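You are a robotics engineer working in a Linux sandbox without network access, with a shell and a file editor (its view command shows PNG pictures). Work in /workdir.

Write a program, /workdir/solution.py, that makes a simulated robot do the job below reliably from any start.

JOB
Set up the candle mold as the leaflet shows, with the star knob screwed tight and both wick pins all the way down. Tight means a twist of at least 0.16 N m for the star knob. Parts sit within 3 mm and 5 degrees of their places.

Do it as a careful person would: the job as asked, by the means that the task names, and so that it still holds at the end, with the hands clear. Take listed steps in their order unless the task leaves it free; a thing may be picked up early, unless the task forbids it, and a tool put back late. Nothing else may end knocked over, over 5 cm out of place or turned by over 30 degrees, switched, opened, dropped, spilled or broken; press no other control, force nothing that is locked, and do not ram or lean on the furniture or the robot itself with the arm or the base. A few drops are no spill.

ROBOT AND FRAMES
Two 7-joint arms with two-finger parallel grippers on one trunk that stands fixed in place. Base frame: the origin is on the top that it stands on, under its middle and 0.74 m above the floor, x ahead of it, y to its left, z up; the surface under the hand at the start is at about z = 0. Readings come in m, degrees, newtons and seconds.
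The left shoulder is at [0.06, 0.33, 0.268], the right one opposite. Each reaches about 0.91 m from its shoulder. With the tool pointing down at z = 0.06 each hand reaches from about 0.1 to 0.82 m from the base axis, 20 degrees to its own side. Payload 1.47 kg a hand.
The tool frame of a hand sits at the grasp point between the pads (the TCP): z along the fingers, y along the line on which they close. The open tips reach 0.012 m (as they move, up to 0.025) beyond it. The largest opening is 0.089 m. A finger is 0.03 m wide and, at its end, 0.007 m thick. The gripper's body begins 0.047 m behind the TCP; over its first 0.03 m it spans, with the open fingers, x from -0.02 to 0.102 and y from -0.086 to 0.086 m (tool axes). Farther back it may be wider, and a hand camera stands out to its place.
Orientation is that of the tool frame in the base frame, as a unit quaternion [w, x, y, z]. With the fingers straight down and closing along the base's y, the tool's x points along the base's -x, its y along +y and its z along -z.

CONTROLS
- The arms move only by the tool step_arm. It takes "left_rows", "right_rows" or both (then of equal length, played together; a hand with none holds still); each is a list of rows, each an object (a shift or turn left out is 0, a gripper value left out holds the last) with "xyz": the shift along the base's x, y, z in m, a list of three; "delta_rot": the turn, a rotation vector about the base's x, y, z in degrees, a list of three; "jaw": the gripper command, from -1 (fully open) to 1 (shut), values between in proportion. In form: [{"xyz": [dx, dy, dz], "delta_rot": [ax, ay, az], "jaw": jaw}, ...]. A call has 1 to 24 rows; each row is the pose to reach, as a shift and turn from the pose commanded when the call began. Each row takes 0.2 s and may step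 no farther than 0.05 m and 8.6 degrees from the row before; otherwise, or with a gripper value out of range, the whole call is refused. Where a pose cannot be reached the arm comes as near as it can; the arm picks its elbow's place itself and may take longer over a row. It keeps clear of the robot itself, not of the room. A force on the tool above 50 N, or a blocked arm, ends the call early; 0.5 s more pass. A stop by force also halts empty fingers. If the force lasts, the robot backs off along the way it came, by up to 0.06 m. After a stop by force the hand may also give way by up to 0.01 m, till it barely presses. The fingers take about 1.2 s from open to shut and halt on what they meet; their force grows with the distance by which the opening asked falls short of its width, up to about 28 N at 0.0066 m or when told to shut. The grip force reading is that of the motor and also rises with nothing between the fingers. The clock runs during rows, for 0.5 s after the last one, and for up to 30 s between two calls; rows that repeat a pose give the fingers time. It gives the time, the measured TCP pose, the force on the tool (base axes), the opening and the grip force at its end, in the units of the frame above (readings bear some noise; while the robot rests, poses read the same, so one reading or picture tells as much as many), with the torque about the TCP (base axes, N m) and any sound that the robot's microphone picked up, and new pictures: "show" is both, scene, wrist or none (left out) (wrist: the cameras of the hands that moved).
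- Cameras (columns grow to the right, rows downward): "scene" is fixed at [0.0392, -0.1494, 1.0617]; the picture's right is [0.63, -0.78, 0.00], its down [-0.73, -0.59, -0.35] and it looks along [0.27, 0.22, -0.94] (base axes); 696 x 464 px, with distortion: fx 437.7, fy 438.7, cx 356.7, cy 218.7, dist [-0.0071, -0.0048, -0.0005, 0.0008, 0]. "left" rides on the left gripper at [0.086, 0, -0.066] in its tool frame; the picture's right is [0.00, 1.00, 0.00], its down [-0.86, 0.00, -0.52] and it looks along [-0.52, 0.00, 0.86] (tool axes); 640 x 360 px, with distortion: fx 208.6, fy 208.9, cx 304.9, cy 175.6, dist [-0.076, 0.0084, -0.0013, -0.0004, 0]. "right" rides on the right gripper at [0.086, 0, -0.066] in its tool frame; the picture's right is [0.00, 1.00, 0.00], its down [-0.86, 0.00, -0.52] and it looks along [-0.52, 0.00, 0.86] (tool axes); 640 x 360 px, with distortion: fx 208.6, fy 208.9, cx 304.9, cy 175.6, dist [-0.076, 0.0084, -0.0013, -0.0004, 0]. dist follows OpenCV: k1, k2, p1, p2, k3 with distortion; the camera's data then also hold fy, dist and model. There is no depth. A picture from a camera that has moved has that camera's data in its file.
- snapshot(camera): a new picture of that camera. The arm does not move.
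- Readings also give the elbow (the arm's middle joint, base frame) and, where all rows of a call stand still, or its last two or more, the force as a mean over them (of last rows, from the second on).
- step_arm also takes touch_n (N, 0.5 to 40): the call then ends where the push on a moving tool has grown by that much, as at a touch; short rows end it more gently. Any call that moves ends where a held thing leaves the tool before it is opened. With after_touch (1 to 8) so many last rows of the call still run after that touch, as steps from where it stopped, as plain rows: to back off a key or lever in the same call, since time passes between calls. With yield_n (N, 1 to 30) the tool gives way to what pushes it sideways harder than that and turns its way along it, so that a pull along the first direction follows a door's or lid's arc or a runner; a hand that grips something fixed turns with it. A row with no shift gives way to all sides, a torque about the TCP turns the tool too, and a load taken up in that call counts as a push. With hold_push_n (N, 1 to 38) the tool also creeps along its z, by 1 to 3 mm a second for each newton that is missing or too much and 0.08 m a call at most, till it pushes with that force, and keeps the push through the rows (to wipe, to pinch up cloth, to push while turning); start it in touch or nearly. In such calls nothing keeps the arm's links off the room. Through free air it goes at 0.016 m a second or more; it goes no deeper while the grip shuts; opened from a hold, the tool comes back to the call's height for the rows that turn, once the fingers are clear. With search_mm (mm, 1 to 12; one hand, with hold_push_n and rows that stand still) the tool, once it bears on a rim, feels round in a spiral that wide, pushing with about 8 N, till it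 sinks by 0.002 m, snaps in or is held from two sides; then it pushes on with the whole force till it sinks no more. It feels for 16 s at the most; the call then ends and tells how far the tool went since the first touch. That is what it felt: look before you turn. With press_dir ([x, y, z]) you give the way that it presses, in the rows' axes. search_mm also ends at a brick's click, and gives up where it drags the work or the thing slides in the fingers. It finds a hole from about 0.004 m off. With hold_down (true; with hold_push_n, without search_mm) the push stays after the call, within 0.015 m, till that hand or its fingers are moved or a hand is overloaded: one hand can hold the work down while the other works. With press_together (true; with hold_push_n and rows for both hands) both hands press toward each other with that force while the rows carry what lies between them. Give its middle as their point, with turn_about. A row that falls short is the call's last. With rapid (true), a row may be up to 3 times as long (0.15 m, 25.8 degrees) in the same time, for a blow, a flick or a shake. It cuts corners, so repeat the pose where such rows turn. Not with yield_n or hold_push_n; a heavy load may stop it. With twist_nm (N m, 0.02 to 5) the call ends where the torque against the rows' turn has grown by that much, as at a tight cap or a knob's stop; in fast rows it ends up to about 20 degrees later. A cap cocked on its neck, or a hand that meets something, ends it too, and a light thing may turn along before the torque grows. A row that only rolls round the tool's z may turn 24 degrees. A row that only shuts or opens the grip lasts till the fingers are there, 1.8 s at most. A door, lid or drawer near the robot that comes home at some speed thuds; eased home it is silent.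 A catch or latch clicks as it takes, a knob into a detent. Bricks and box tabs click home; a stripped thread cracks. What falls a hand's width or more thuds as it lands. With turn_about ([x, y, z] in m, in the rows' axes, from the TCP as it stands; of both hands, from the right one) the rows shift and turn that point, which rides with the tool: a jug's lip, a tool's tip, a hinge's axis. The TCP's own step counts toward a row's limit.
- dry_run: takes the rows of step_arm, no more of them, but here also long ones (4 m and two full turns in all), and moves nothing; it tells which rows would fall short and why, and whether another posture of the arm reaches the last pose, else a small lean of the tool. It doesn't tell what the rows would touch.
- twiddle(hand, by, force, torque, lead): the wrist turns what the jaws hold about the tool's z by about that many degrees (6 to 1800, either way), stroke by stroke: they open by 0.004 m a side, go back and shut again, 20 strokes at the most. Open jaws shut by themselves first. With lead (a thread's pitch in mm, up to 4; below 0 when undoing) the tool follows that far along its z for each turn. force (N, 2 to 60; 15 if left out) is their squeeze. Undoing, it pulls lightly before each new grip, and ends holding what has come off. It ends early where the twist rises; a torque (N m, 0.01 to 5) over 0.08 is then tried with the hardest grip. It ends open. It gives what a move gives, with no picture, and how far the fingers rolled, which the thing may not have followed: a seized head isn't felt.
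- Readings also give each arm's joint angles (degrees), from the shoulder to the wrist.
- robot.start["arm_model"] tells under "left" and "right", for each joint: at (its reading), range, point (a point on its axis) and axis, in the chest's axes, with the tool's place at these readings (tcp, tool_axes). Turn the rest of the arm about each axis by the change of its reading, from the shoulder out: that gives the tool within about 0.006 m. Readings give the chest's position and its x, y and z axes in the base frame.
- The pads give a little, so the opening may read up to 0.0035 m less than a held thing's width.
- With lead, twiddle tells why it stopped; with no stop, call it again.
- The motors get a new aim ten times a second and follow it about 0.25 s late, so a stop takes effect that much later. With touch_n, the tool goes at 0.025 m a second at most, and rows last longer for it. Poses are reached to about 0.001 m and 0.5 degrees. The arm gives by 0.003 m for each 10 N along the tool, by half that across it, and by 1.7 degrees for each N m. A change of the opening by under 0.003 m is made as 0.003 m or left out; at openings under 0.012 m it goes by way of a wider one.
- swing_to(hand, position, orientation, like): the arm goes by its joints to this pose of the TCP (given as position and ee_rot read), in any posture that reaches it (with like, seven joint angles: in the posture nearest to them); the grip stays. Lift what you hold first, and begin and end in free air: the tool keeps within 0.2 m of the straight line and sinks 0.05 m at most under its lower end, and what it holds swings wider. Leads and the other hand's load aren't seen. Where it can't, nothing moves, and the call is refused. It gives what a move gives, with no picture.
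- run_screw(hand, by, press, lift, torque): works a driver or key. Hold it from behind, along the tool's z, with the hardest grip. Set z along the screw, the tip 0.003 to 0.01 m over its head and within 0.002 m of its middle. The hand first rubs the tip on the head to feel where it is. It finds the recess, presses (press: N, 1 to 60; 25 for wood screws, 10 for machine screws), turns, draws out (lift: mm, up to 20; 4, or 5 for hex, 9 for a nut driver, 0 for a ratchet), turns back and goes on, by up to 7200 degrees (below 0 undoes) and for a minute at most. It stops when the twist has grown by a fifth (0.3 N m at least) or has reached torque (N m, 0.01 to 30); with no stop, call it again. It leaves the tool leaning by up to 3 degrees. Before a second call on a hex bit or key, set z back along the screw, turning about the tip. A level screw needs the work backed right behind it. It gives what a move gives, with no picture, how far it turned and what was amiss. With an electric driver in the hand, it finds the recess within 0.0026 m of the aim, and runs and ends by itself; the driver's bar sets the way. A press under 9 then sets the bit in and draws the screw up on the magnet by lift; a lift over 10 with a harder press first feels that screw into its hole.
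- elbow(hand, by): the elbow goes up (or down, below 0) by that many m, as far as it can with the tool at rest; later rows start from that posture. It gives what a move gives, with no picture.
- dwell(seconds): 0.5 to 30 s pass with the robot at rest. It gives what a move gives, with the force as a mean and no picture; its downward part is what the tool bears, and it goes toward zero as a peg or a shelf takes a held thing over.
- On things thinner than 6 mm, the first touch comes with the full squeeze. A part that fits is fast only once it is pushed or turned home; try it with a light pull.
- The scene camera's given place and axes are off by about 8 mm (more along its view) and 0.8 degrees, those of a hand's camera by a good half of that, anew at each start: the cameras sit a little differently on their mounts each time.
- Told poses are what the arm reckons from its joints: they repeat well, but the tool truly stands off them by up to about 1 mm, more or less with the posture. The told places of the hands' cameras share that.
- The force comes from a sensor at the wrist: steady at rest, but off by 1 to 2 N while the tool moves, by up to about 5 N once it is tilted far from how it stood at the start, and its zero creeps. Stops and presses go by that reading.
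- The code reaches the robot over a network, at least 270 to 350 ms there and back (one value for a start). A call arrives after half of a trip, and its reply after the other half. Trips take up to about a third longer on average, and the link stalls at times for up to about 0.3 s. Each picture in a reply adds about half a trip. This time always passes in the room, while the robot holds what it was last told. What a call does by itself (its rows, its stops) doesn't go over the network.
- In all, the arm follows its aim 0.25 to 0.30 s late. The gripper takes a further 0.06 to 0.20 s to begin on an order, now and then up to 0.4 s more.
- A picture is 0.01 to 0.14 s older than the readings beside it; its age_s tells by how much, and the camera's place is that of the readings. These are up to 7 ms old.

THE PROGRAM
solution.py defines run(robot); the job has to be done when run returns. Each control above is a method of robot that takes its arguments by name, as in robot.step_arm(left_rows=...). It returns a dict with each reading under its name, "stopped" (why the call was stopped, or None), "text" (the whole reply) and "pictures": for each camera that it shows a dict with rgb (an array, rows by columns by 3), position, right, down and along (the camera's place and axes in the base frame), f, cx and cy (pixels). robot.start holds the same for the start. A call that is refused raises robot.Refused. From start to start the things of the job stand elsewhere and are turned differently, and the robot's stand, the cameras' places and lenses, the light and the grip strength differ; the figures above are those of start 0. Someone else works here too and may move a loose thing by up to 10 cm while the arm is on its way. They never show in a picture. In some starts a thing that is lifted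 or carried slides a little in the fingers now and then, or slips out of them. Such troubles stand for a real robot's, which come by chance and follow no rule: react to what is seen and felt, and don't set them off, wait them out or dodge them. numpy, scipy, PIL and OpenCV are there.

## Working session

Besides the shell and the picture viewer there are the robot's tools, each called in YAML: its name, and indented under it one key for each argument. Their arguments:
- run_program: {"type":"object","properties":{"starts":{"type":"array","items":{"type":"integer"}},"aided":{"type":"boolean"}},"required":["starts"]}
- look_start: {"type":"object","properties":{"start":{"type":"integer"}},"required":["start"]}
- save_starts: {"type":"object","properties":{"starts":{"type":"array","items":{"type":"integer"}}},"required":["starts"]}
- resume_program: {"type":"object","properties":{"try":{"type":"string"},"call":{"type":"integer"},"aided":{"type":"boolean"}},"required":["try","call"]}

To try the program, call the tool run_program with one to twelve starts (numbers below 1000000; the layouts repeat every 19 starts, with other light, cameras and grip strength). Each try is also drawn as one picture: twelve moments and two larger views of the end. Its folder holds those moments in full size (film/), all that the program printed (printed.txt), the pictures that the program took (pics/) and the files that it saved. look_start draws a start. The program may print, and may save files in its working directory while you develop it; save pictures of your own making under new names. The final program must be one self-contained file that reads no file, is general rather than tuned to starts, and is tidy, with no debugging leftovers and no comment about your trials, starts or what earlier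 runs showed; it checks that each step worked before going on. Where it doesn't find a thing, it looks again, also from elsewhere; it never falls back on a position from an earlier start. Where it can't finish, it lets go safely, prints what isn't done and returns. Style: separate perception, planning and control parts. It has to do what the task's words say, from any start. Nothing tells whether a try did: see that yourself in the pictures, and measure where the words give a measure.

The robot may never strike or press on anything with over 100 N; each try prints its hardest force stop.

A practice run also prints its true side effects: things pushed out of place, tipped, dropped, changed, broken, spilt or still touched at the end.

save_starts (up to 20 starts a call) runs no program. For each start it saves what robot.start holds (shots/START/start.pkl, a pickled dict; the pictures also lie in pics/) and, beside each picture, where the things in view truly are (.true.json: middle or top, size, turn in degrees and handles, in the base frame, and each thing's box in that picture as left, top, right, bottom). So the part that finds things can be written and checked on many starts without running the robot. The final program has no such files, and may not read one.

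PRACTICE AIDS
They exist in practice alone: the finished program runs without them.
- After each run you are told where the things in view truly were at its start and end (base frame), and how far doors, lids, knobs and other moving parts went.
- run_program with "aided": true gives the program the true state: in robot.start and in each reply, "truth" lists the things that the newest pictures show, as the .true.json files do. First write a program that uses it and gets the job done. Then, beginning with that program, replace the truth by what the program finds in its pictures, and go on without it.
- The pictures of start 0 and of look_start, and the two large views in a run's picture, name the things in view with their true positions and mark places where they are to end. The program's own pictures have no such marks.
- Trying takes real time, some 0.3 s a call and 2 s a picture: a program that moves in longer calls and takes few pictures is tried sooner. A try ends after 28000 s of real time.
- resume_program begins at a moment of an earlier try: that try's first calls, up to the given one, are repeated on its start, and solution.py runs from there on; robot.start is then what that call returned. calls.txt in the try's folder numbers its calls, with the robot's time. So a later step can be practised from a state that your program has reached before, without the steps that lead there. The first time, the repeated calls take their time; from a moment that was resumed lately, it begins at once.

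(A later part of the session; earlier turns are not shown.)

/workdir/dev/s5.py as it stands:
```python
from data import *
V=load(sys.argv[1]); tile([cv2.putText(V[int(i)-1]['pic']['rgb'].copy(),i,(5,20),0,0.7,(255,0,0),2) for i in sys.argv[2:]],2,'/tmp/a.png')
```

```bash
cd /workdir/runs/021_start58 && awk '/>> take \(.pi/{f=1} f' log.txt | cut -c1-210
```

```text
>> take ('pi:l0', 1.0)
   c167 t488 step_ l 1x jaw=0.28  -> [508.9, 46.2, 210.8] F[-0.1, 0.1, -0.2] Tz0.0 op32.0/0 
   c168 t491 swing l   -> [680.4, 26.0, 189.4] F[-0.4, -0.1, -0.2] Tz0.01 op32.0/0 
>> look_at 
   c169 view47
<< look_at ('pin', None, 0.79)
   c170 t493 step_ l 1x xyz=[0.0, -0.0, -15.0]  -> [680.0, 26.2, 175.0] F[0.0, 0.0, 0.0] Tz0.01 op32.0/0 
>> look_at 
   c171 view48
<< look_at ('pin', None, 0.82)
   c172 t498 step_ l 6x xyz=[1.3, -0.6, -40.2] delta_rot=[0.28, 0.35, 0.11] {'touch_n': 5} -> [681.3, 25.9, 133.8] F[-0.2, 0.1, -0.3] Tz0.01 op32.0/0 
   c173 t499 step_ l 1x jaw=1.0  -> [681.5, 25.9, 134.1] F[-0.1, 0.0, 0.0] Tz0.0 op14.0/20 
   c174 t502 step_ l 5x xyz=[-35.9, 17.6, 134.2] delta_rot=[-0.28, -0.35, -0.11]  -> [645.6, 43.1, 269.3] F[-0.1, -0.1, -0.1] Tz0.0 op14.0/19 
   c175 view49
>> check_hold 
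<< check_hold (None, [0.21, 0.24, 0.24, 0.4])
>> deliver 
   c176 t505 swing l   -> [544.0, 45.4, 274.1] F[-0.2, -0.2, -0.1] Tz0.02 op14.0/20 
>> insert 
>> sight 
>> look_at 
   c177 view50
>> check_hold 
<< check_hold (None, [0.42, 0.44, 0.43, 0.47])
<< look_at ('base', None, 0.57)
report yoke 0.62 [-0.1, -0.1, -0.0] 0.0
<< sight ([544.0, 46.1, 149.7], [-52.4, 1.6, 118.2])
   c178 t506 step_ l 1x xyz=[-0.3, 1.0, -3.2] delta_rot=[-0.03, -0.07, -0.23]  -> [543.7, 46.0, 270.9] F[-0.3, -0.4, -0.3] Tz0.04 op14.0/20 
>> sight 
>> look_at 
   c179 view51
>> check_hold 
<< check_hold (None, [0.49, 0.46, 0.49, 0.44])
<< look_at ('base', None, 0.57)
report yoke 0.67 [0.0, -0.1, -0.0] 0.0
<< sight ([543.8, 46.0, 149.7], [-52.4, 1.8, 118.2])
   c180 t509 step_ l 3x xyz=[-0.2, -0.1, -22.0]  -> [543.7, 46.1, 248.2] F[-0.3, -0.2, 0.2] Tz0.02 op14.0/20 
>> lower 
   c181 t512 step_ l 9x xyz=[0.0, 0.0, -8.0] {'touch_n': 3} -> [543.3, 46.2, 240.6] F[-0.1, -0.3, 0.1] Tz0.03 op14.0/20 
   c182 t516 step_ l 21x xyz=[0.0, 0.0, -82.9] {'touch_n': 3} -> [544.1, 46.2, 169.5] F[-0.2, -0.2, -0.2] Tz0.02 op13.5/19 stopped in row 20 (left hand): the force on the tool changed by as much as was asked; t
   c183 t518 step_ l 3x xyz=[0.0, 0.0, 0.0] {'hold_push_n': 5} -> [544.6, 46.2, 164.4] F[1.4, -0.1, 2.7] Tz0.03 op13.5/20 
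   c184 t521 step_ l 17x xyz=[0.0, 0.0, -16.7] {'touch_n': 3} -> [543.9, 45.4, 156.3] F[0.1, -0.2, 0.2] Tz0.03 op13.5/20 stopped in row 11 (left hand): the force on the tool changed by as much as was asked; the
   c185 t522 step_ l 3x xyz=[0.0, 0.0, 0.0] {'hold_push_n': 5} -> [545.2, 45.8, 154.8] F[0.5, 0.4, 3.5] Tz0.05 op13.5/19 
   c186 t525 step_ l 8x xyz=[0.0, 0.0, -7.1] {'touch_n': 3} -> [545.0, 45.3, 149.0] F[-0.2, 0.1, 4.9] Tz0.03 op13.5/20 
   c187 t527 step_ l 3x xyz=[0.0, 0.0, 0.0] {'hold_push_n': 5} -> [544.5, 45.1, 148.1] F[0.1, 0.1, 4.7] Tz0.03 op13.5/20 
<< lower -1.6
   c188 t528 step_ l 1x jaw=0.28  -> [544.4, 45.2, 147.9] F[-0.2, -0.1, 0.3] Tz0.01 op32.0/0 
   c189 t530 step_ l 2x xyz=[-19.4, -0.3, 35.0]  -> [524.0, 46.2, 179.5] F[-0.2, -0.3, 0.0] Tz0.03 op32.0/0 
   c190 view52
report pin 0.38 [0.0, 0.0, -0.4] 0.0
   c191 t532 step_ l 1x xyz=[1.3, -1.6, 23.2] delta_rot=[-0.03, 0.21, 0.29]  -> [524.8, 44.0, 202.4] F[-0.4, -0.1, -0.2] Tz0.02 op32.0/0 
>> fetch 
<< fetch 40
>> take ('pi:l0', 1.0)
   c192 t534 swing l   -> [308.7, 32.6, 189.5] F[-0.3, 0.1, -0.2] Tz0.0 op32.0/0 
>> look_at 
   c193 view53
<< look_at ('pin', None, 0.76)
   c194 t536 step_ l 1x xyz=[-0.0, -0.0, -15.0]  -> [308.9, 33.0, 174.1] F[-0.3, 0.1, -0.1] Tz0.0 op32.0/0 
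>> look_at 
   c195 view54
<< look_at ('pin', None, 0.75)
   c196 t540 step_ l 6x xyz=[1.9, -0.1, -40.1] delta_rot=[-0.02, -0.01, -0.11] {'touch_n': 5} -> [310.7, 32.6, 133.7] F[-0.2, 0.4, 0.1] Tz0.01 op32.0/0 
   c197 t542 step_ l 1x jaw=1.0  -> [310.6, 32.6, 133.9] F[-0.1, 0.2, 0.0] Tz0.0 op14.0/20 
   c198 t544 step_ l 5x xyz=[0.0, 0.0, 134.7] delta_rot=[0.02, 0.01, 0.11]  -> [310.1, 32.8, 269.2] F[-0.1, -0.1, -0.6] Tz0.0 op14.0/21 
   c199 view55
>> check_hold 
<< check_hold (None, [0.5, 0.54, 0.55, 0.55])
>> deliver 
   c200 t547 swing l   -> [464.9, 45.1, 268.9] F[0.0, -0.2, -0.1] Tz0.0 op14.0/20 
>> insert 
>> sight 
>> look_at 
   c201 view56
>> check_hold 
<< check_hold (None, [0.36, 0.39, 0.39, 0.38])
<< look_at ('base', None, 0.61)
report yoke 0.76 [0.1, -0.4, -0.0] 0.0
<< sight ([464.2, 44.0, 144.4], [1.8, 0.2, 123.6])
   c202 t549 step_ l 1x xyz=[-0.1, -0.8, -3.1] delta_rot=[-0.02, 0.62, 0.04]  -> [464.2, 43.6, 265.3] F[-0.3, -0.2, -0.2] Tz0.0 op14.0/20 
>> sight 
>> look_at 
   c203 view57
>> check_hold 
<< check_hold (None, [0.37, 0.38, 0.39, 0.38])
<< look_at ('base', None, 0.62)
report yoke 0.79 [0.1, -0.4, -0.0] 0.0
<< sight ([464.2, 44.2, 144.4], [1.9, 0.5, 123.7])
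   c204 t551 step_ l 3x xyz=[-0.0, 0.1, -22.0] delta_rot=[0.02, 0.08, 0.08]  -> [464.0, 44.1, 243.5] F[-0.5, 0.0, -0.3] Tz0.01 op14.0/20 
>> lower 
   c205 t554 step_ l 9x xyz=[0.0, 0.0, -8.0] {'touch_n': 3} -> [463.5, 44.2, 235.4] F[-0.1, -0.1, -0.3] Tz0.0 op14.0/19 
   c206 t559 step_ l 21x xyz=[0.0, 0.0, -83.0] {'touch_n': 3} -> [463.9, 44.0, 152.0] F[-0.1, 0.1, -0.1] Tz0.0 op14.0/20 
   c207 t562 step_ l 10x xyz=[0.0, 0.0, -9.6] {'touch_n': 3} -> [464.3, 44.0, 145.4] F[-0.4, 0.1, -0.4] Tz0.0 op14.0/20 stopped in row 10 (left hand): the force on the tool changed by as much as was asked; the 
   c208 t563 step_ l 3x xyz=[0.0, 0.0, 0.0] {'hold_push_n': 5} -> [464.3, 43.9, 143.6] F[-3.2, 2.2, 7.5] Tz0.01 op14.0/20 
<< lower -0.8
   c209 t565 step_ l 1x jaw=0.28  -> [464.1, 44.0, 143.5] F[-0.2, 0.0, -0.3] Tz0.0 op31.7/0 
   c210 t567 step_ l 3x xyz=[0.5, 0.2, 40.0]  -> [464.2, 44.4, 180.3] F[-0.3, -0.1, -0.1] Tz0.01 op31.7/0 
   c211 view58
report pin 0.8 [0.0, -0.3, -1.2] 0.1
   c212 t569 step_ l 1x xyz=[0.3, 0.5, 22.0] delta_rot=[0.11, -0.46, 0.02]  -> [465.2, 45.4, 201.9] F[0.2, 0.1, -0.2] Tz0.01 op31.7/0 
   c213 t571 swing l   -> [462.2, 413.4, 425.9] F[-0.3, 0.0, 0.0] Tz0.0 op31.7/0 
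   c214 t573 swing l   -> [198.8, 599.8, 399.8] F[-0.3, -0.2, -0.2] Tz0.01 op31.7/0 
```

View /workdir/runs/021_start58/film.png

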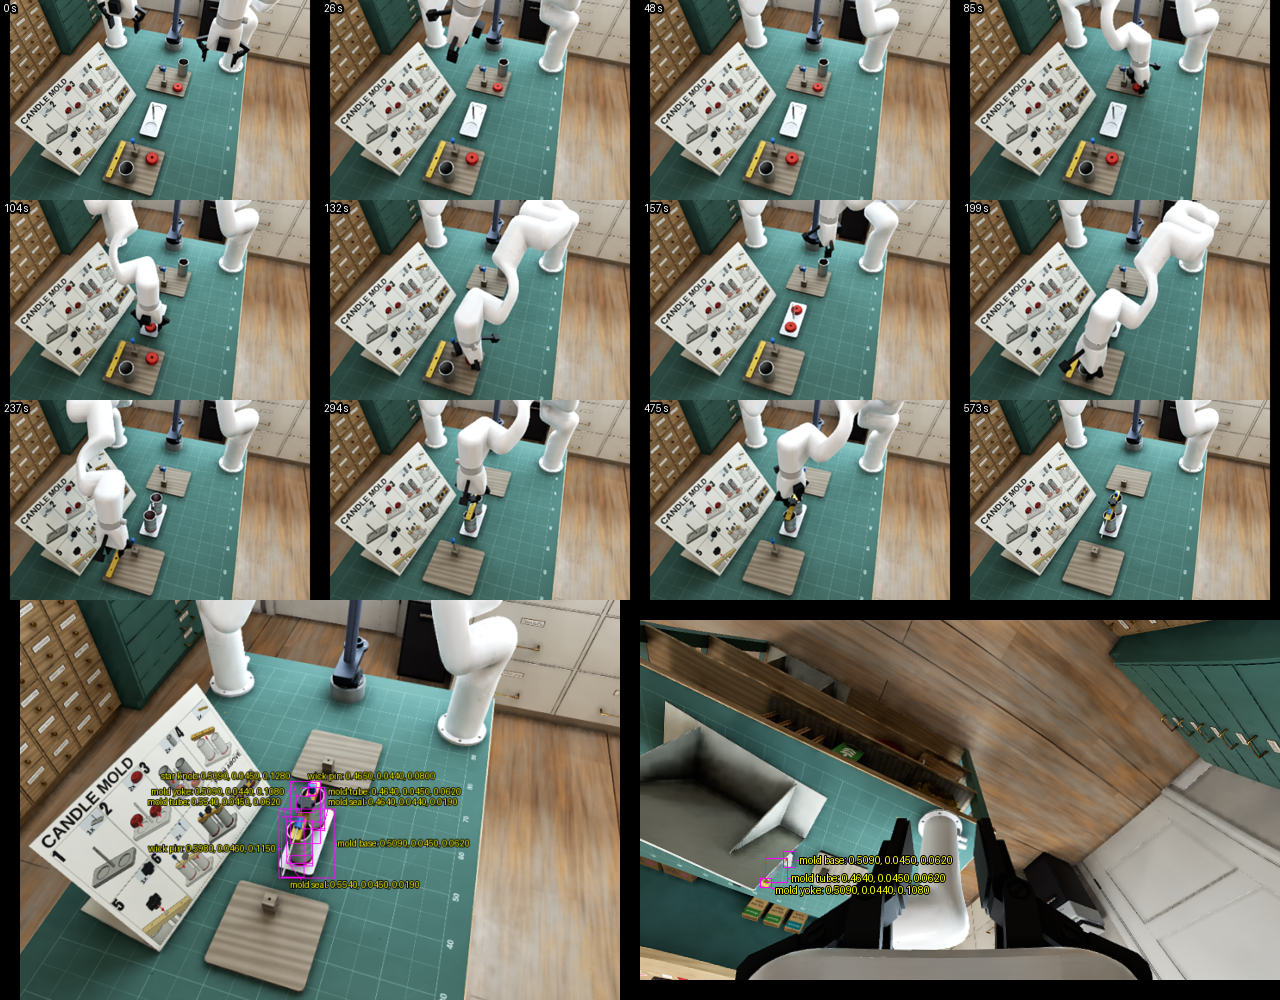

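```bash
cd /workdir/dev && python3 s5.py 021_start58 48 49 50 51 52 55
```

```text
(no output)
```

View /tmp/a.png

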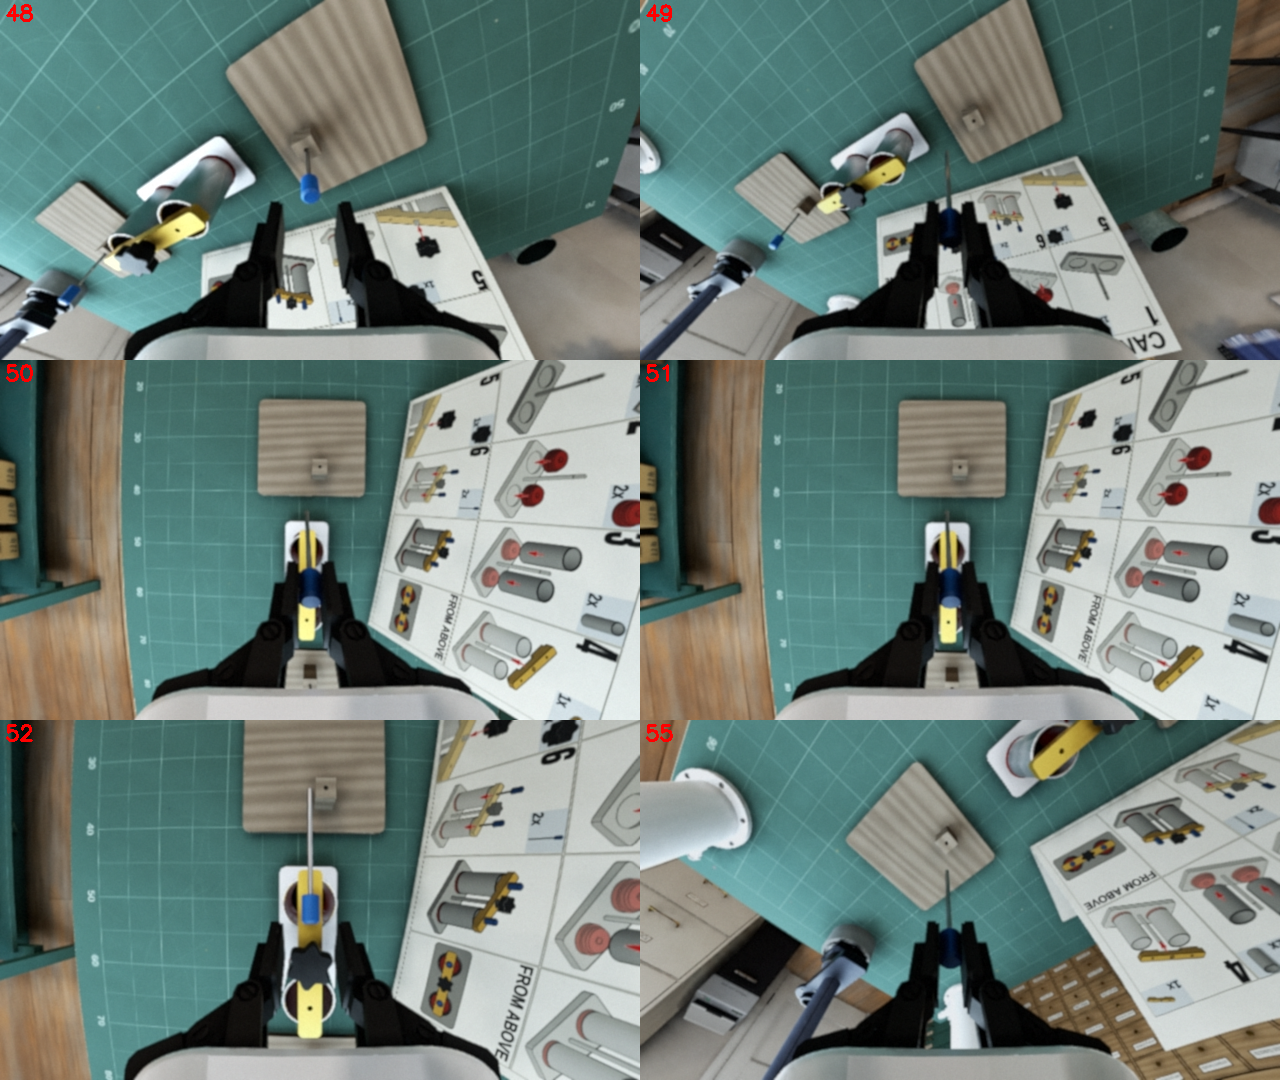

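```bash
cd /workdir/runs && for k in pin yoke tube seal knob; do echo $k; for r in 012* 016* 017* 021*; do awk -v k=$k '/^>> sight/{s=1} /^<< sight/{s=0} $1=="report" && $2==k && !s {printf "%s ", $3}' $r/log.txt; done | tr ' ' '\n' | sort -n | tr '\n' ' '; echo; done; echo; for r in 012* 017* 021*; do awk '/^>> take/{k=$3} /^<< check_hold/ && k ~ /pi:/ {sub(/.*\[/,"["); printf "%s ", $0}' $r/log.txt | tr -d ')' ; echo $r; done | cut -c1-260
```

```text
pin
0.38 0.8 0.84 0.86 0.86 0.87 0.89 0.9 0.9 0.9 0.91 0.91 0.92 0.92 0.92 0.93 0.94 0.94 0.94 0.94 0.95 0.95 0.95 0.95 0.95 0.95 0.95 0.95 0.95 0.96 0.96 0.96 0.96 0.96 0.96 0.97 0.97 0.97 0.97 0.97 0.97 0.97 0.97 0.98 0.98 0.98 0.98 0.98 0.98 0.98 0.98 0.98 0.98 0.98 0.98 0.99 0.99 0.99 0.99 
yoke
0.49 0.53 0.54 0.55 0.57 0.57 0.57 0.58 0.59 0.59 0.6 0.61 0.62 0.63 0.64 0.66 0.68 0.69 0.7 0.71 0.75 0.77 0.77 0.83 0.85 0.86 0.89 0.89 0.9 0.91 0.92 
tube
0.47 0.49 0.49 0.51 0.51 0.52 0.54 0.56 0.56 0.57 0.58 0.61 0.62 0.66 0.66 0.68 0.68 0.69 0.69 0.69 0.7 0.7 0.71 0.71 0.71 0.71 0.71 0.71 0.72 0.72 0.72 0.73 0.73 0.73 0.74 0.74 0.74 0.74 0.74 0.74 0.75 0.75 0.75 0.75 0.75 0.75 0.75 0.75 0.75 0.76 0.76 0.76 0.76 0.76 0.76 0.77 0.77 0.77 0.77 0.77 0.78 0.78 
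seal
0.63 0.69 0.72 0.81 0.81 0.81 0.82 0.82 0.83 0.84 0.84 0.84 0.85 0.85 0.86 0.86 0.86 0.86 0.86 0.86 0.87 0.87 0.87 0.88 0.88 0.88 0.88 0.88 0.89 0.89 0.89 0.89 0.89 0.89 0.9 0.9 0.9 0.9 0.9 0.9 0.91 0.91 0.91 0.91 0.91 0.91 0.91 0.91 0.91 0.91 0.92 0.92 0.92 0.92 0.92 0.93 0.93 0.93 0.93 0.93 0.94 0.94 0.94 0.95 0.95 
knob
0.26 0.72 0.73 0.75 0.77 0.78 0.79 0.81 0.82 0.82 0.82 0.83 0.84 0.84 0.85 0.85 0.85 0.85 0.87 0.87 0.89 0.89 0.9 0.9 0.9 0.91 0.91 0.92 0.93 0.95 

[0.46, 0.45, 0.4, 0.35] [0.39, 0.4, 0.33, 0.28] [0.41, 0.38, 0.33, 0.26] [0.34, 0.34, 0.3, 0.26] [0.46, 0.45, 0.4, 0.35] [0.52, 0.47, 0.42, 0.14] 012_start19
[0.51, 0.54, 0.49, 0.42] [0.53, 0.5, 0.42, 0.37] [0.56, 0.5, 0.42, 0.39] [0.55, 0.5, 0.45, 0.4] [0.56, 0.51, 0.47, 0.41] [0.56, 0.53, 0.47, 0.42] 012_start21
[0.5, 0.49, 0.41, 0.35] [0.5, 0.46, 0.43, 0.39] [0.5, 0.49, 0.42, 0.38] [0.55, 0.51, 0.45, 0.39] [0.51, 0.49, 0.43, 0.38] [0.53, 0.47, 0.43, 0.38] 012_start22
012_start23
[0.38, 0.46, 0.43, 0.22] [0.43, 0.39, 0.36, 0.31] [0.45, 0.42, 0.37, 0.33] [0.49, 0.54, 0.47, 0.42] [0.48, 0.42, 0.39, 0.34] [0.43, 0.38, 0.34, 0.3] 012_start24
[0.32, 0.43, 0.39, 0.34] [0.45, 0.41, 0.37, 0.27] [0.43, 0.38, 0.34, 0.31] [0.5, 0.45, 0.4, 0.35] [0.55, 0.5, 0.44, 0.39] [0.54, 0.48, 0.44, 0.39] 012_start26
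[0.37, 0.39, 0.35, 0.28] [0.42, 0.37, 0.33, 0.29] [0.43, 0.38, 0.34, 0.3] [0.57, 0.5, 0.45, 0.4] [0.47, 0.43, 0.37, 0.34] [0.49, 0.45, 0.4, 0.3] 012_start27
[0.43, 0.38, 0.34, 0.28] [0.48, 0.45, 0.36, 0.35] [0.42, 0.38, 0.35, 0.34] [0.5, 0.51, 0.45, 0.4] [0.6, 0.54, 0.49, 0.42] [0.59, 0.55, 0.48, 0.41] 012_start29
[0.45, 0.41, 0.37, 0.32] [0.38, 0.35, 0.31, 0.14] [0.36, 0.32, 0.28, 0.1] [0.36, 0.33, 0.29, 0.15] [0.54, 0.49, 0.44, 0.39] [0.63, 0.58, 0.5, 0.45] [0.56, 0.51, 0.45, 0.36] 012_start32
012_start34
[0.37, 0.5, 0.45, 0.39] [0.52, 0.46, 0.43, 0.37] [0.55, 0.5, 0.44, 0.39] [0.54, 0.5, 0.44, 0.39] [0.47, 0.44, 0.39, 0.34] [0.48, 0.44, 0.39, 0.34] 012_start35
[0.47, 0.43, 0.4, 0.34] [0.58, 0.52, 0.47, 0.4] [0.59, 0.54, 0.48, 0.42] [0.45, 0.4, 0.37, 0.35] [0.51, 0.47, 0.44, 0.37] [0.55, 0.49, 0.43, 0.33] 012_start37
017_start39
[0.52, 0.57, 0.55, 0.55] [0.48, 0.51, 0.51, 0.52] [0.49, 0.48, 0.48, 0.51] [0.49, 0.52, 0.51, 0.5] [0.56, 0.56, 0.56, 0.54] [0.56, 0.56, 0.57, 0.57] 017_start40
[0.57, 0.57, 0.58, 0.59] [0.66, 0.54, 0.54, 0.6] [0.58, 0.59, 0.59, 0.52] [0.35, 0.48, 0.47, 0.48] [0.55, 0.57, 0.57, 0.58] [0.55, 0.6, 0.58, 0.59] 017_start41
[0.4, 0.46, 0.44, 0.45] [0.5, 0.51, 0.5, 0.5] [0.48, 0.48, 0.49, 0.49] [0.53, 0.53, 0.53, 0.56] [0.55, 0.61, 0.63, 0.61] [0.59, 0.6, 0.62, 0.62] 017_start42
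[0.49, 0.54, 0.59, 0.36] [0.43, 0.46, 0.48, 0.48] [0.41, 0.44, 0.43, 0.28] [0.57, 0.57, 0.57, 0.57] [0.42, 0.42, 0.4, 0.41] [0.42, 0.43, 0.43, 0.43] 017_start43
017_start44
[0.35, 0.33, 0.34, 0.32] [0.44, 0.44, 0.47, 0.48] [0.51, 0.52, 0.52, 0.52] [0.51, 0.51, 0.52, 0.52] [0.58, 0.58, 0.6, 0.57] [0.6, 0.6, 0.6, 0.6] 017_start45
[0.49, 0.5, 0.45, 0.44] [0.44, 0.44, 0.47, 0.48] [0.48, 0.48, 0.48, 0.48] [0.51, 0.52, 0.52, 0.53] [0.45, 0.46, 0.46, 0.46] [0.44, 0.44, 0.45, 0.45] 017_start46
[0.46, 0.47, 0.47, 0.46] [0.59, 0.6, 0.6, 0.6] [0.61, 0.6, 0.61, 0.61] [0.5, 0.5, 0.51, 0.53] [0.43, 0.42, 0.45, 0.35] [0.49, 0.49, 0.5, 0.5] 017_start47
017_start48
017_start49
[0.44, 0.46, 0.5, 0.54] [0.53, 0.54, 0.55, 0.56] [0.61, 0.6, 0.6, 0.62] [0.36, 0.49, 0.49, 0.49] [0.5, 0.52, 0.54, 0.56] [0.54, 0.54, 0.57, 0.57] 017_start51
[0.54, 0.55, 0.55, 0.55] [0.4, 0.39, 0.39, 0.4] [0.44, 0.47, 0.46, 0.46] [0.42, 0.52, 0.53, 0.53] [0.55, 0.55, 0.57, 0.56] [0.57, 0.58, 0.59, 0.58] 021_start52
[0.44, 0.43, 0.42, 0.42] [0.41, 0.4, 0.47, 0.46] [0.45, 0.45, 0.45, 0.45] [0.55, 0.56, 0.56, 0.56] [0.39, 0.39, 0.39, 0.39] [0.36, 0.37, 0.39, 0.3] 021_start53
[0.52, 0.57, 0.59, 0.58] [0.47, 0.47, 0.46, 0.4] [0.42, 0.42, 0.41, 0.38] [0.53, 0.54, 0.54, 0.53] [0.47, 0.45, 0.46, 0.47] [0.45, 0.45, 0.46, 0.46] 021_start54
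[0.52, 0.5, 0.51, 0.51] [0.57, 0.61, 0.58, 0.62] [0.57, 0.56, 0.57, 0.57] [0.53, 0.53, 0.53, 0.28] [0.42, 0.39, 0.38, 0.38] [0.39, 0.41, 0.41, 0.32] 021_start55
[0.45, 0.52, 0.54, 0.54] [0.47, 0.47, 0.49, 0.49] [0.54, 0.49, 0.49, 0.45] [0.49, 0.49, 0.49, 0.49] [0.4, 0.4, 0.39, 0.4] [0.43, 0.42, 0.43, 0.25] 021_start56
[0.42, 0.43, 0.45, 0.47] [0.28, 0.28, 0.29, 0.19] [0.3, 0.31, 0.3, 0.29] [0.38, 0.45, 0.45, 0.44] [0.43, 0.57, 0.57, 0.52] [0.53, 0.55, 0.55, 0.54] 021_start57
[0.21, 0.24, 0.24, 0.4] [0.42, 0.44, 0.43, 0.47] [0.49, 0.46, 0.49, 0.44] [0.5, 0.54, 0.55, 0.55] [0.36, 0.39, 0.39, 0.38] [0.37, 0.38, 0.39, 0.38] 021_start58
[0.56, 0.55, 0.55, 0.54] [0.55, 0.54, 0.54, 0.49] [0.57, 0.56, 0.56, 0.57] [0.52, 0.5, 0.49, 0.5] [0.53, 0.55, 0.54, 0.53] [0.57, 0.58, 0.6, 0.6] 021_start59
[0.5, 0.54, 0.54, 0.54] [0.5, 0.56, 0.56, 0.56] [0.6, 0.57, 0.56, 0.57] [0.56, 0.55, 0.55, 0.55] 021_start60
[0.54, 0.55, 0.55, 0.56] [0.52, 0.5, 0.51, 0.53] [0.57, 0.56, 0.55, 0.55] [0.53, 0.62, 0.62, 0.61] [0.62, 0.62, 0.61, 0.61] [0.6, 0.61, 0.62, 0.64] 021_start61
[0.45, 0.57, 0.6, 0.59] [0.44, 0.44, 0.46, 0.45] [0.46, 0.45, 0.46, 0.43] [0.44, 0.44, 0.45, 0.44] [0.42, 0.38, 0.4, 0.45] [0.41, 0.41, 0.41, 0.41] 021_start62
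[0.53, 0.53, 0.53, 0.54] [0.63, 0.64, 0.64, 0.56] [0.63, 0.63, 0.64, 0.64] [0.44, 0.48, 0.46, 0.47] [0.61, 0.56, 0.57, 0.57] [0.6, 0.54, 0.56, 0.59] 021_start63
```

```bash
cd /workdir/runs/021_start56 && awk '/>> take \(.kn/{f=1} /take \(.pi/{f=0} f' log.txt | cut -c1-230
```

```text
>> take ('kn:l-75*', 5.6)
   c204 t485 step_ l 1x jaw=-0.21  -> [200.2, 600.0, 399.6] F[-0.3, -0.7, 0.1] Tz0.0 op53.6/0 
   c205 t488 swing r   -> [469.6, -296.7, 426.3] F[0.1, 0.2, 0.0] Tz0.0 op38.4/0 
   c206 t490 swing r   -> [200.9, -599.6, 400.2] F[0.1, 0.2, -0.1] Tz-0.01 op38.4/0 
   c207 t492 swing l   -> [305.3, 476.0, 398.2] F[-0.1, -1.1, 0.4] Tz-0.02 op53.6/0 
   c208 t495 swing l   -> [397.0, -100.3, 174.6] F[0.0, -0.4, 0.1] Tz-0.01 op53.6/0 
>> look_at 
   c209 view62
<< look_at ('knob', None, 0.8)
   c210 t498 step_ l 3x xyz=[0.0, -0.0, -103.6]  -> [397.9, -100.9, 70.9] F[0.1, -0.8, 0.3] Tz-0.04 op53.6/0 
>> look_at 
   c211 view63
<< look_at ('knob', None, 0.71)
   c212 t502 step_ l 7x xyz=[-9.3, -3.3, -38.5] delta_rot=[-0.6, 0.73, -0.08] {'touch_n': 5} -> [387.8, -103.4, 32.7] F[-0.2, -0.5, 0.0] Tz-0.02 op53.6/0 
   c213 t504 step_ l 1x jaw=1.0  -> [388.1, -103.6, 33.1] F[-0.3, -0.5, 0.3] Tz-0.02 op36.1/26 
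   c214 t506 step_ l 5x xyz=[0.0, 0.0, 148.3] delta_rot=[0.6, -0.73, 0.08]  -> [387.9, -103.5, 181.3] F[-0.1, -0.6, -0.4] Tz-0.03 op36.1/26 
   c215 view64
>> check_hold 
<< check_hold (None, [0.42, 0.62, 0.64, 0.7])
>> deliver 
>> set_down 
   c216 t510 swing l   -> [433.0, -199.7, 182.4] F[0.1, -0.5, -0.6] Tz0.0 op35.7/25 
   c217 view65
>> check_hold 
<< check_hold (None, [0.51, 0.48, 0.5, 0.52])
   c218 t512 step_ l 4x xyz=[-0.1, -0.0, -138.6]  -> [432.8, -199.1, 43.7] F[0.0, -0.6, -0.6] Tz0.0 op35.2/26 
   c219 t515 step_ l 12x xyz=[0.0, 0.0, -12.0] {'touch_n': 3} -> [432.4, -199.3, 32.3] F[0.3, -0.8, -0.5] Tz0.01 op35.2/26 
   c220 t517 step_ l 1x jaw=-0.21  -> [432.4, -199.3, 32.2] F[0.1, -1.0, -0.4] Tz0.02 op54.1/0 
   c221 t518 step_ l 3x xyz=[-3.3, 9.9, 38.6]  -> [429.8, -189.7, 70.3] F[0.2, -0.4, -0.3] Tz-0.01 op54.1/0 
   c222 view66
   c223 t521 step_ l 3x xyz=[0.1, 0.0, 104.3]  -> [429.3, -189.0, 174.4] F[0.0, -0.4, -0.7] Tz0.0 op54.1/0 
>> fetch 
<< fetch 213
>> take ('kn:r60*', 11.1)
   c224 t549 step_ r 1x jaw=-0.21  -> [200.8, -599.7, 400.2] F[0.1, 0.3, -0.4] Tz-0.02 op54.5/0 
   c225 t552 swing l   -> [345.1, 340.4, 397.3] F[0.1, -0.5, 0.1] Tz0.01 op54.1/0 
   c226 t554 swing l   -> [199.3, 600.3, 399.3] F[-0.1, -0.5, -0.2] Tz0.01 op54.1/0 
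   c227 t557 swing r   -> [426.4, -186.2, 175.8] F[0.3, -0.1, 0.0] Tz-0.03 op54.5/0 
>> look_at 
   c228 view67
<< look_at ('knob', None, 0.82)
   c229 t560 step_ r 3x xyz=[-0.0, 0.0, -103.5]  -> [426.3, -185.9, 71.9] F[0.3, 0.1, 0.1] Tz-0.03 op54.5/0 
>> look_at 
   c230 view68
<< look_at ('knob', None, 0.63)
   c231 t565 step_ r 7x xyz=[7.6, -18.1, -34.0] delta_rot=[0.56, 0.45, 1.25] {'touch_n': 5} -> [433.4, -202.7, 37.6] F[0.3, 0.2, -0.2] Tz-0.04 op54.5/0 
   c232 t567 step_ r 1x jaw=1.0  -> [433.5, -202.7, 37.5] F[0.2, -0.1, 0.4] Tz-0.01 op36.1/25 
   c233 t569 step_ r 5x xyz=[0.0, 0.0, 146.8] delta_rot=[-0.56, -0.45, -1.25]  -> [432.7, -203.8, 183.9] F[0.3, -0.3, -0.4] Tz-0.04 op36.1/25 
   c234 view69
>> check_hold 
<< check_hold (None, [0.74, 0.75, 0.75, 0.75])
>> deliver 
>> set_down 
   c235 t571 swing r   -> [432.3, -211.8, 205.9] F[0.4, 0.1, -0.5] Tz-0.03 op36.1/25 
   c236 t574 swing r   -> [431.1, -238.0, 175.4] F[-0.4, -0.3, -0.8] Tz-0.06 op36.1/25 
   c237 view70
>> check_hold 
<< check_hold (None, [0.58, 0.59, 0.63, 0.7])
   c238 t576 step_ r 4x xyz=[0.0, 0.1, -139.3]  -> [431.2, -238.4, 35.8] F[0.0, -0.3, -0.5] Tz-0.03 op36.1/26 
   c239 t578 step_ r 6x xyz=[0.0, 0.0, -6.0] {'touch_n': 3} -> [431.1, -238.3, 29.9] F[-0.3, -0.1, -0.4] Tz-0.04 op36.1/25 
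   c240 t580 step_ r 1x jaw=-0.21  -> [431.0, -238.3, 29.9] F[-0.4, -0.2, -0.1] Tz-0.07 op53.6/0 
   c241 t581 step_ r 2x xyz=[18.5, -29.3, 19.9]  -> [449.3, -267.7, 50.3] F[-0.3, -0.2, -0.5] Tz-0.05 op53.6/0 
   c242 view71
   c243 t584 step_ r 4x xyz=[-0.0, -0.1, 125.3]  -> [449.9, -268.1, 175.3] F[-0.2, -0.3, -0.2] Tz-0.06 op53.6/0 
>> fetch 
<< fetch 217
>> take ('kn:l0', 1.3)
   c244 t586 step_ l 1x jaw=-0.12  -> [200.3, 599.7, 399.4] F[0.0, -0.7, 0.2] Tz-0.01 op49.9/0 
   c245 t590 swing r   -> [199.6, -599.6, 400.1] F[0.4, 0.1, 0.1] Tz-0.01 op53.6/0 
   c246 t592 swing l   -> [345.8, 324.7, 397.2] F[-0.1, 0.1, -0.3] Tz-0.01 op49.9/0 
   c247 t595 swing l   -> [417.3, -221.1, 174.6] F[-0.4, -0.3, -0.4] Tz-0.01 op49.9/0 
>> look_at 
   c248 view72
<< look_at ('knob', None, 0.85)
   c249 t598 step_ l 3x xyz=[0.0, -0.0, -99.3]  -> [418.6, -221.2, 75.7] F[-0.2, -0.8, 0.0] Tz-0.01 op49.9/0 
>> look_at 
   c250 view73
<< look_at ('knob', None, 0.81)
   c251 t601 step_ l 7x xyz=[-0.8, -1.9, -40.3] delta_rot=[0.04, -0.15, -0.6] {'touch_n': 5} -> [417.0, -222.6, 34.2] F[-0.2, -0.5, 0.1] Tz0.0 op49.9/0 
   c252 t603 step_ l 1x jaw=1.0  -> [417.1, -222.8, 34.6] F[-0.1, -0.5, 0.1] Tz0.0 op32.0/26 
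   c253 t605 step_ l 5x xyz=[0.0, 0.0, 144.9] delta_rot=[-0.04, 0.15, 0.6]  -> [417.3, -221.8, 180.0] F[0.1, -0.5, -0.5] Tz-0.01 op32.0/26 
   c254 view74
>> check_hold 
<< check_hold (None, [0.3, 0.74, 0.74, 0.75])
>> deliver 
   c255 t609 swing l   -> [256.8, 129.6, 186.6] F[0.0, -0.6, -0.1] Tz0.0 op32.0/26 
>> insert 
>> sight 
>> look_at 
   c256 view75
>> check_hold 
<< check_hold (None, [0.53, 0.55, 0.58, 0.58])
<< look_at ('base', None, 0.73)
<< sight ([257.2, 129.5, 152.5], [-0.3, -0.4, 35.7])
   c257 t611 step_ l 2x xyz=[0.2, -0.3, -17.8] delta_rot=[0.17, -0.11, -0.14]  -> [256.7, 129.4, 169.6] F[-0.1, -0.7, -0.5] Tz0.0 op32.0/26 
>> sight 
>> look_at 
   c258 view76
>> check_hold 
<< check_hold (None, [0.78, 0.8, 0.77, 0.78])
<< look_at ('base', None, 0.75)
<< sight ([257.1, 129.3, 152.6], [-0.3, -0.5, 35.8])
   c259 t612 step_ l 1x xyz=[-0.0, -0.2, -6.9]  -> [257.3, 129.2, 162.6] F[0.5, -0.4, 0.0] Tz0.01 op32.0/26 
>> lower 
   c260 t614 step_ l 5x xyz=[0.0, 0.0, -4.8] {'touch_n': 3} -> [256.7, 128.4, 159.1] F[-0.6, -4.7, -1.9] Tz-0.01 op32.0/26 stopped in row 4 (left hand): the force on the tool changed by as much as was asked; the commanded pose now
   c261 t616 step_ l 3x xyz=[0.0, 0.0, 0.0] {'hold_push_n': 5} -> [256.8, 128.5, 159.1] F[-4.4, -1.3, 6.5] Tz0.01 op32.0/26 
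<< lower -0.7
>> start_thread 
   c262 t619 step_ l 13x delta_rot=[-0.15, -0.65, -149.4] {'hold_push_n': 4, 'twist_nm': 0.12} -> [256.5, 130.1, 159.0] F[-2.9, 0.9, 3.3] Tz0.02 op32.0/26 
   c263 t620 step_ l 1x xyz=[0.0, 0.0, 0.8]  -> [256.7, 130.1, 159.1] F[-2.7, 0.1, 1.5] Tz0.01 op32.0/26 
   c264 t621 step_ l 1x xyz=[0.0, 0.0, 0.8]  -> [256.8, 130.1, 159.1] F[-2.2, -0.4, -1.5] Tz0.01 op32.0/25 
   c265 t622 step_ l 1x xyz=[0.0, 0.0, 0.8]  -> [257.0, 130.2, 159.2] F[-2.7, 0.5, -1.9] Tz0.0 op32.0/26 
   c266 t623 step_ l 1x xyz=[0.0, 0.0, 0.8]  -> [257.2, 129.8, 159.0] F[-2.1, 0.0, -5.1] Tz-0.01 op32.0/26 
<< start_thread True
>> screw_down 
   c267 t688 twidd l  {'by': 1800, 'lead': 1.25, 'torque': 0.22} -> [257.0, 129.8, 157.6] F[0.2, -0.6, 0.0] Tz-0.02 op48.1/0 
   c268 t760 twidd l  {'by': 1800, 'lead': 1.25, 'torque': 0.22} -> [256.9, 129.6, 157.7] F[0.2, -0.5, 0.2] Tz-0.01 op48.1/0 the twist at the wrist rose to the torque asked for
   c269 t762 step_ l 1x jaw=1.0  -> [256.9, 129.5, 157.8] F[-0.1, 1.3, 2.5] Tz0.12 op32.0/26 
   c270 t763 step_ l 24x delta_rot=[-0.27, 0.07, -24.0] {'hold_push_n': 8, 'twist_nm': 0.22} -> [257.0, 129.4, 157.7] F[-0.3, 0.0, 1.5] Tz0.08 op32.0/26 stopped in row 3 (left hand): the torque grew by the amount asked; the comman
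   c271 t776 twidd l  {'by': 1800, 'lead': 1.25, 'torque': 0.22} -> [257.0, 129.5, 157.5] F[-0.1, -0.7, 0.5] Tz-0.02 op48.1/0 the twist at the wrist rose to the torque asked for
   c272 t777 step_ l 1x jaw=1.0  -> [257.0, 129.5, 157.5] F[0.0, -0.5, 1.0] Tz0.0 op32.0/26 
   c273 t778 step_ l 24x delta_rot=[-0.38, 0.15, -24.0] {'hold_push_n': 8, 'twist_nm': 0.22} -> [257.0, 129.5, 157.5] F[2.2, -2.1, 0.1] Tz-0.14 op32.0/26 stopped in row 3 (left hand): the torque grew by the amount asked; the comma
   c274 t791 twidd l  {'by': 1800, 'lead': 1.25, 'torque': 0.22} -> [257.3, 129.3, 157.3] F[0.1, -0.4, 0.1] Tz-0.01 op48.1/0 the twist at the wrist rose to the torque asked for
   c275 t792 step_ l 1x jaw=1.0  -> [257.3, 129.3, 157.4] F[0.1, -0.8, 0.0] Tz-0.01 op32.4/26 
   c276 t794 step_ l 24x delta_rot=[-0.42, 0.49, -23.99] {'hold_push_n': 8, 'twist_nm': 0.22} -> [257.2, 129.3, 157.3] F[1.5, -1.8, 0.2] Tz-0.12 op32.4/26 stopped in row 3 (left hand): the torque grew by the amount asked; the comm
   c277 t806 twidd l  {'by': 1800, 'lead': 1.25, 'torque': 0.22} -> [257.4, 129.1, 157.3] F[-0.1, -0.5, 0.3] Tz0.0 op48.1/0 the twist at the wrist rose to the torque asked for
   c278 t807 step_ l 1x jaw=1.0  -> [257.4, 129.1, 157.4] F[-0.3, -0.4, 0.8] Tz0.01 op32.4/26 
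   c279 t809 step_ l 24x delta_rot=[-0.62, 0.74, -23.98] {'hold_push_n': 8, 'twist_nm': 0.22} -> [257.3, 129.1, 157.3] F[-2.1, 1.7, 2.5] Tz-0.19 op32.4/26 stopped in row 3 (left hand): the torque grew by the amount asked; the comm
   c280 t822 twidd l  {'by': 1800, 'lead': 1.25, 'torque': 0.22} -> [257.4, 129.3, 157.1] F[-0.3, -0.8, 0.3] Tz0.0 op48.1/0 the twist at the wrist rose to the torque asked for
   c281 t823 step_ l 1x jaw=1.0  -> [257.4, 129.2, 157.1] F[-0.2, -1.1, 0.6] Tz0.05 op32.4/26 
   c282 t824 step_ l 24x delta_rot=[-0.57, 0.61, -23.99] {'hold_push_n': 8, 'twist_nm': 0.22} -> [257.4, 129.2, 157.1] F[1.0, -2.2, 0.0] Tz-0.28 op32.4/25 stopped in row 3 (left hand): the torque grew by the amount asked; the comm
<< screw_down False
   c283 t827 step_ l 1x jaw=-0.12  -> [257.4, 129.3, 157.0] F[-0.1, -0.7, 0.2] Tz0.0 op49.9/0 
   c284 t828 step_ l 2x xyz=[0.9, -0.9, 40.0]  -> [257.9, 128.0, 197.6] F[-0.1, -0.6, 0.5] Tz0.0 op49.9/0 
   c285 view77
report knob 0.85 [0.4, 0.2, -0.1] 0.0
   c286 t832 step_ l 10x xyz=[-1.2, 1.7, 13.3] delta_rot=[-0.41, -1.73, 76.37]  -> [256.9, 129.8, 210.0] F[0.2, -0.5, 0.2] Tz-0.02 op49.9/0 
>> fetch 
<< fetch 221
```

```bash
cd /workdir/runs/021_start60 && awk '/>> take \(.pi/{n++} n>=2' log.txt | cut -c1-200
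```

```text
>> take ('pi:l0', 1.1)
   c191 t494 swing l   -> [268.6, -27.3, 189.1] F[0.0, -0.2, 0.5] Tz0.02 op32.0/0 
>> look_at 
   c192 view55
<< look_at ('pin', None, 0.85)
   c193 t496 step_ l 1x xyz=[-0.0, -0.0, -15.0]  -> [268.7, -27.4, 174.8] F[-0.4, 0.1, 0.1] Tz0.02 op32.0/0 
>> look_at 
   c194 view56
<< look_at ('pin', None, 0.84)
   c195 t500 step_ l 6x xyz=[0.3, -0.0, -40.0] delta_rot=[-0.07, 0.04, 0.23] {'touch_n': 5} -> [269.6, -27.1, 134.7] F[-0.1, 0.0, 0.5] Tz0.02 op32.0/0 
   c196 t502 step_ l 1x jaw=1.0  -> [269.7, -27.0, 134.7] F[-0.3, 0.3, 0.5] Tz0.02 op14.0/28 
   c197 t504 step_ l 5x xyz=[0.0, 0.0, 134.3] delta_rot=[0.07, -0.04, -0.23]  -> [269.4, -27.1, 268.3] F[-0.2, 0.0, 0.3] Tz0.02 op14.0/28 
   c198 view57
>> check_hold 
<< check_hold (None, [0.5, 0.56, 0.56, 0.56])
>> deliver 
   c199 t507 swing l   -> [525.4, -41.6, 294.7] F[-0.6, 0.5, -0.1] Tz0.02 op14.0/28 
   c200 t508 swing l   -> [525.4, -42.5, 270.6] F[-0.4, 0.1, 0.2] Tz0.02 op14.0/28 
>> insert 
>> sight 
>> look_at 
   c201 view58
>> check_hold 
<< check_hold (None, [0.6, 0.57, 0.56, 0.57])
<< look_at ('base', None, 0.74)
report yoke 0.94 [0.2, 0.4, 0.0] 0.0
<< sight ([525.4, -42.4, 145.4], [-0.2, -0.8, 124.6])
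   c202 t510 step_ l 1x xyz=[0.4, -0.4, -3.3] delta_rot=[-0.31, -0.13, 0.04]  -> [525.5, -42.8, 266.5] F[-0.4, 0.0, 0.1] Tz0.02 op14.0/28 
>> sight 
>> look_at 
   c203 view59
>> check_hold 
<< check_hold (None, [0.56, 0.55, 0.55, 0.55])
<< look_at ('base', None, 0.75)
report yoke 0.94 [0.1, 0.3, -0.0] 0.0
<< sight ([525.8, -42.6, 145.3], [0.1, -0.6, 124.6])
   c204 t512 step_ l 3x xyz=[0.4, -0.2, -22.0] delta_rot=[0.03, 0.22, -0.0]  -> [525.8, -43.0, 244.2] F[-0.5, 0.3, 0.0] Tz0.03 op14.0/28 
>> lower 
   c205 t515 step_ l 9x xyz=[0.0, 0.0, -8.0] {'touch_n': 3} -> [525.6, -43.0, 236.7] F[-0.5, 0.1, 0.2] Tz0.03 op14.0/28 
   c206 t520 step_ l 21x xyz=[0.0, 0.0, -83.4] {'touch_n': 3} -> [525.7, -42.8, 152.8] F[-0.3, 0.3, 0.1] Tz0.02 op13.6/28 
   c207 t522 step_ l 10x xyz=[0.0, 0.0, -9.5] {'touch_n': 3} -> [526.1, -42.5, 145.7] F[-0.2, 0.4, 0.2] Tz0.03 op13.6/28 stopped in row 10 (left hand): the force on the tool changed by as much as was 
   c208 t524 step_ l 3x xyz=[0.0, 0.0, 0.0] {'hold_push_n': 5} -> [526.4, -42.8, 144.7] F[-0.2, 0.3, 4.5] Tz0.02 op13.6/28 
<< lower -0.6
   c209 t526 step_ l 1x jaw=0.28  -> [526.3, -42.8, 144.6] F[-0.1, -0.1, 0.1] Tz0.02 op31.5/0 
   c210 t527 step_ l 3x xyz=[0.1, 0.1, 40.0]  -> [526.1, -42.2, 181.4] F[-0.2, 0.0, 0.1] Tz0.02 op31.5/0 
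   c211 view60
report pin 0.98 [0.0, -0.1, -0.8] 0.1
   c212 t529 step_ l 1x xyz=[-1.0, 0.2, 22.0] delta_rot=[0.15, 0.0, -0.02]  -> [524.9, -42.3, 203.5] F[-0.3, -0.1, -0.1] Tz0.03 op31.5/0 
>> fetch 
!! fetch Stuck no way was found to take the pin
>> search 
   c213 view61
   c214 t538 swing l   -> [319.9, 200.4, 379.8] F[0.0, 0.3, 0.0] Tz0.01 op31.5/0 
   c215 view62
   c216 t542 swing l   -> [500.4, -0.3, 379.8] F[0.1, 0.2, -0.1] Tz0.01 op31.5/0 
   c217 view63
>> fetch 
!! fetch Stuck no way was found to take the pin
>> search 
   c218 view64
>> fetch 
!! fetch Stuck no way was found to take the pin
>> search 
   c219 view65
>> fetch 
!! fetch Stuck no way was found to take the pin
   c220 t563 swing l   -> [465.6, 262.5, 424.9] F[0.1, 0.2, 0.2] Tz0.03 op31.5/0 
   c221 t565 swing l   -> [198.7, 599.0, 399.9] F[0.3, 0.1, 0.3] Tz0.02 op31.5/0 
```

```bash
cd /workdir/runs && for r in 017_start4[0-7] 021*; do echo -n "$r "; awk '/>> take \(.kn/{f=1} /take \(.pi/{f=0} f' $r/log.txt | awk '/^<< sight/{s=$5} /<< start_thread/{printf "seat %s start %s ", s, z} /->/{split($0,a,"-> "); split(a[2],b," "); z=b[3]} /twidd/{printf "tw(%s)%s ", $2, z} /twist_nm.: 0.22/{match($0,/Tz[-0-9.]*/); printf "%s ", substr($0,RSTART,RLENGTH)} /report knob/{printf "%s",$0}' | tr -d ']),' ; echo; done
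```

```text
017_start40 seat 154.4 start 158.1 tw(t457154.9 tw(t526151.9 Tz0.06 report knob 0.81 [0.2 -0.3 -0.2 0.1
017_start41 seat 152.6 start 158.6 tw(t490156.1 tw(t562154.1 Tz-0.24 report knob 0.91 [0.5 -0.2 -0.0 0.2
017_start42 seat 153.5 start 158.2 tw(t401154.7 tw(t472151.8 Tz0.03 report knob 0.72 [0.8 -0.1 -0.4 0.2
017_start43 seat 152.4 start 158.6 tw(t427157.6 tw(t492153.7 tw(t541152.2 Tz-0.19 report knob 0.85 [0.1 0.2 0.0 0.1
017_start44 
017_start45 seat 154.1 start 159.0 tw(t443155.1 tw(t504151.7 Tz-0.1 report knob 0.9 [0.1 -0.3 -0.1 0.1
017_start46 seat 153.1 start 159.0 tw(t531156.2 tw(t603154.2 Tz-0.08 report knob 0.85 [0.1 -0.0 0.1 0.0
017_start47 seat 152.2 start 158.8 tw(t491155.7 tw(t564152.8 Tz-0.18 report knob 0.87 [0.6 -0.1 -0.1 0.1
021_start52 seat 152.7 start 158.7 tw(t440154.3 tw(t510150.8 Tz0.0 report knob 0.85 [0.6 0.0 -0.2 0.1
021_start53 seat 154.8 start 161.1 tw(t468158.0 tw(t538155.5 Tz-0.12 report knob 0.84 [0.5 0.1 -0.1 0.3
021_start54 seat 151.9 start 158.6 tw(t392155.5 tw(t465153.5 Tz-0.15 report knob 0.9 [0.5 0.6 0.0 0.2
021_start55 seat 152.4 start 158.2 tw(t382156.5 tw(t451154.4 Tz-0.23 report knob 0.78 [0.3 -0.0 0.0 0.1
021_start56 seat 152.6 start 159.0 tw(t688157.6 tw(t760157.7 Tz0.08 tw(t776157.5 Tz-0.14 tw(t791157.3 Tz-0.12 tw(t806157.3 Tz-0.19 tw(t822157.1 Tz-0.28 report knob 0.85 [0.4 0.2 -0.1 0.0
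021_start57 seat 153.4 start 159.4 tw(t434156.1 tw(t498154.0 Tz0.0 report knob 0.92 [0.2 0.3 0.1 0.4
021_start58 seat 152.2 start 158.5 tw(t376156.8 tw(t439154.0 tw(t475153.6 Tz-0.19 report knob 0.79 [-0.0 -0.0 -0.3 0.2
021_start59 seat 154.5 start 158.9 tw(t441154.4 tw(t514150.0 Tz-0.07 report knob 0.82 [0.1 -0.5 -0.3 0.3
021_start60 seat 154.5 start 160.3 tw(t390157.9 tw(t462156.7 Tz-0.07 report knob 0.91 [0.3 -0.0 -0.0 0.2
021_start61 seat 152.7 start 158.5 tw(t409155.4 tw(t480153.0 Tz0.06 report knob 0.87 [0.4 -0.1 -0.1 0.3
021_start62 seat 152.7 start 157.8 tw(t367155.4 tw(t439152.7 Tz-0.01 report knob 0.9 [0.2 -0.1 -0.1 0.2
021_start63 seat 153.6 start 159.2 tw(t447157.0 tw(t520154.2 Tz-0.04 report knob 0.77 [-0.0 0.1 -0.2 0.2
```

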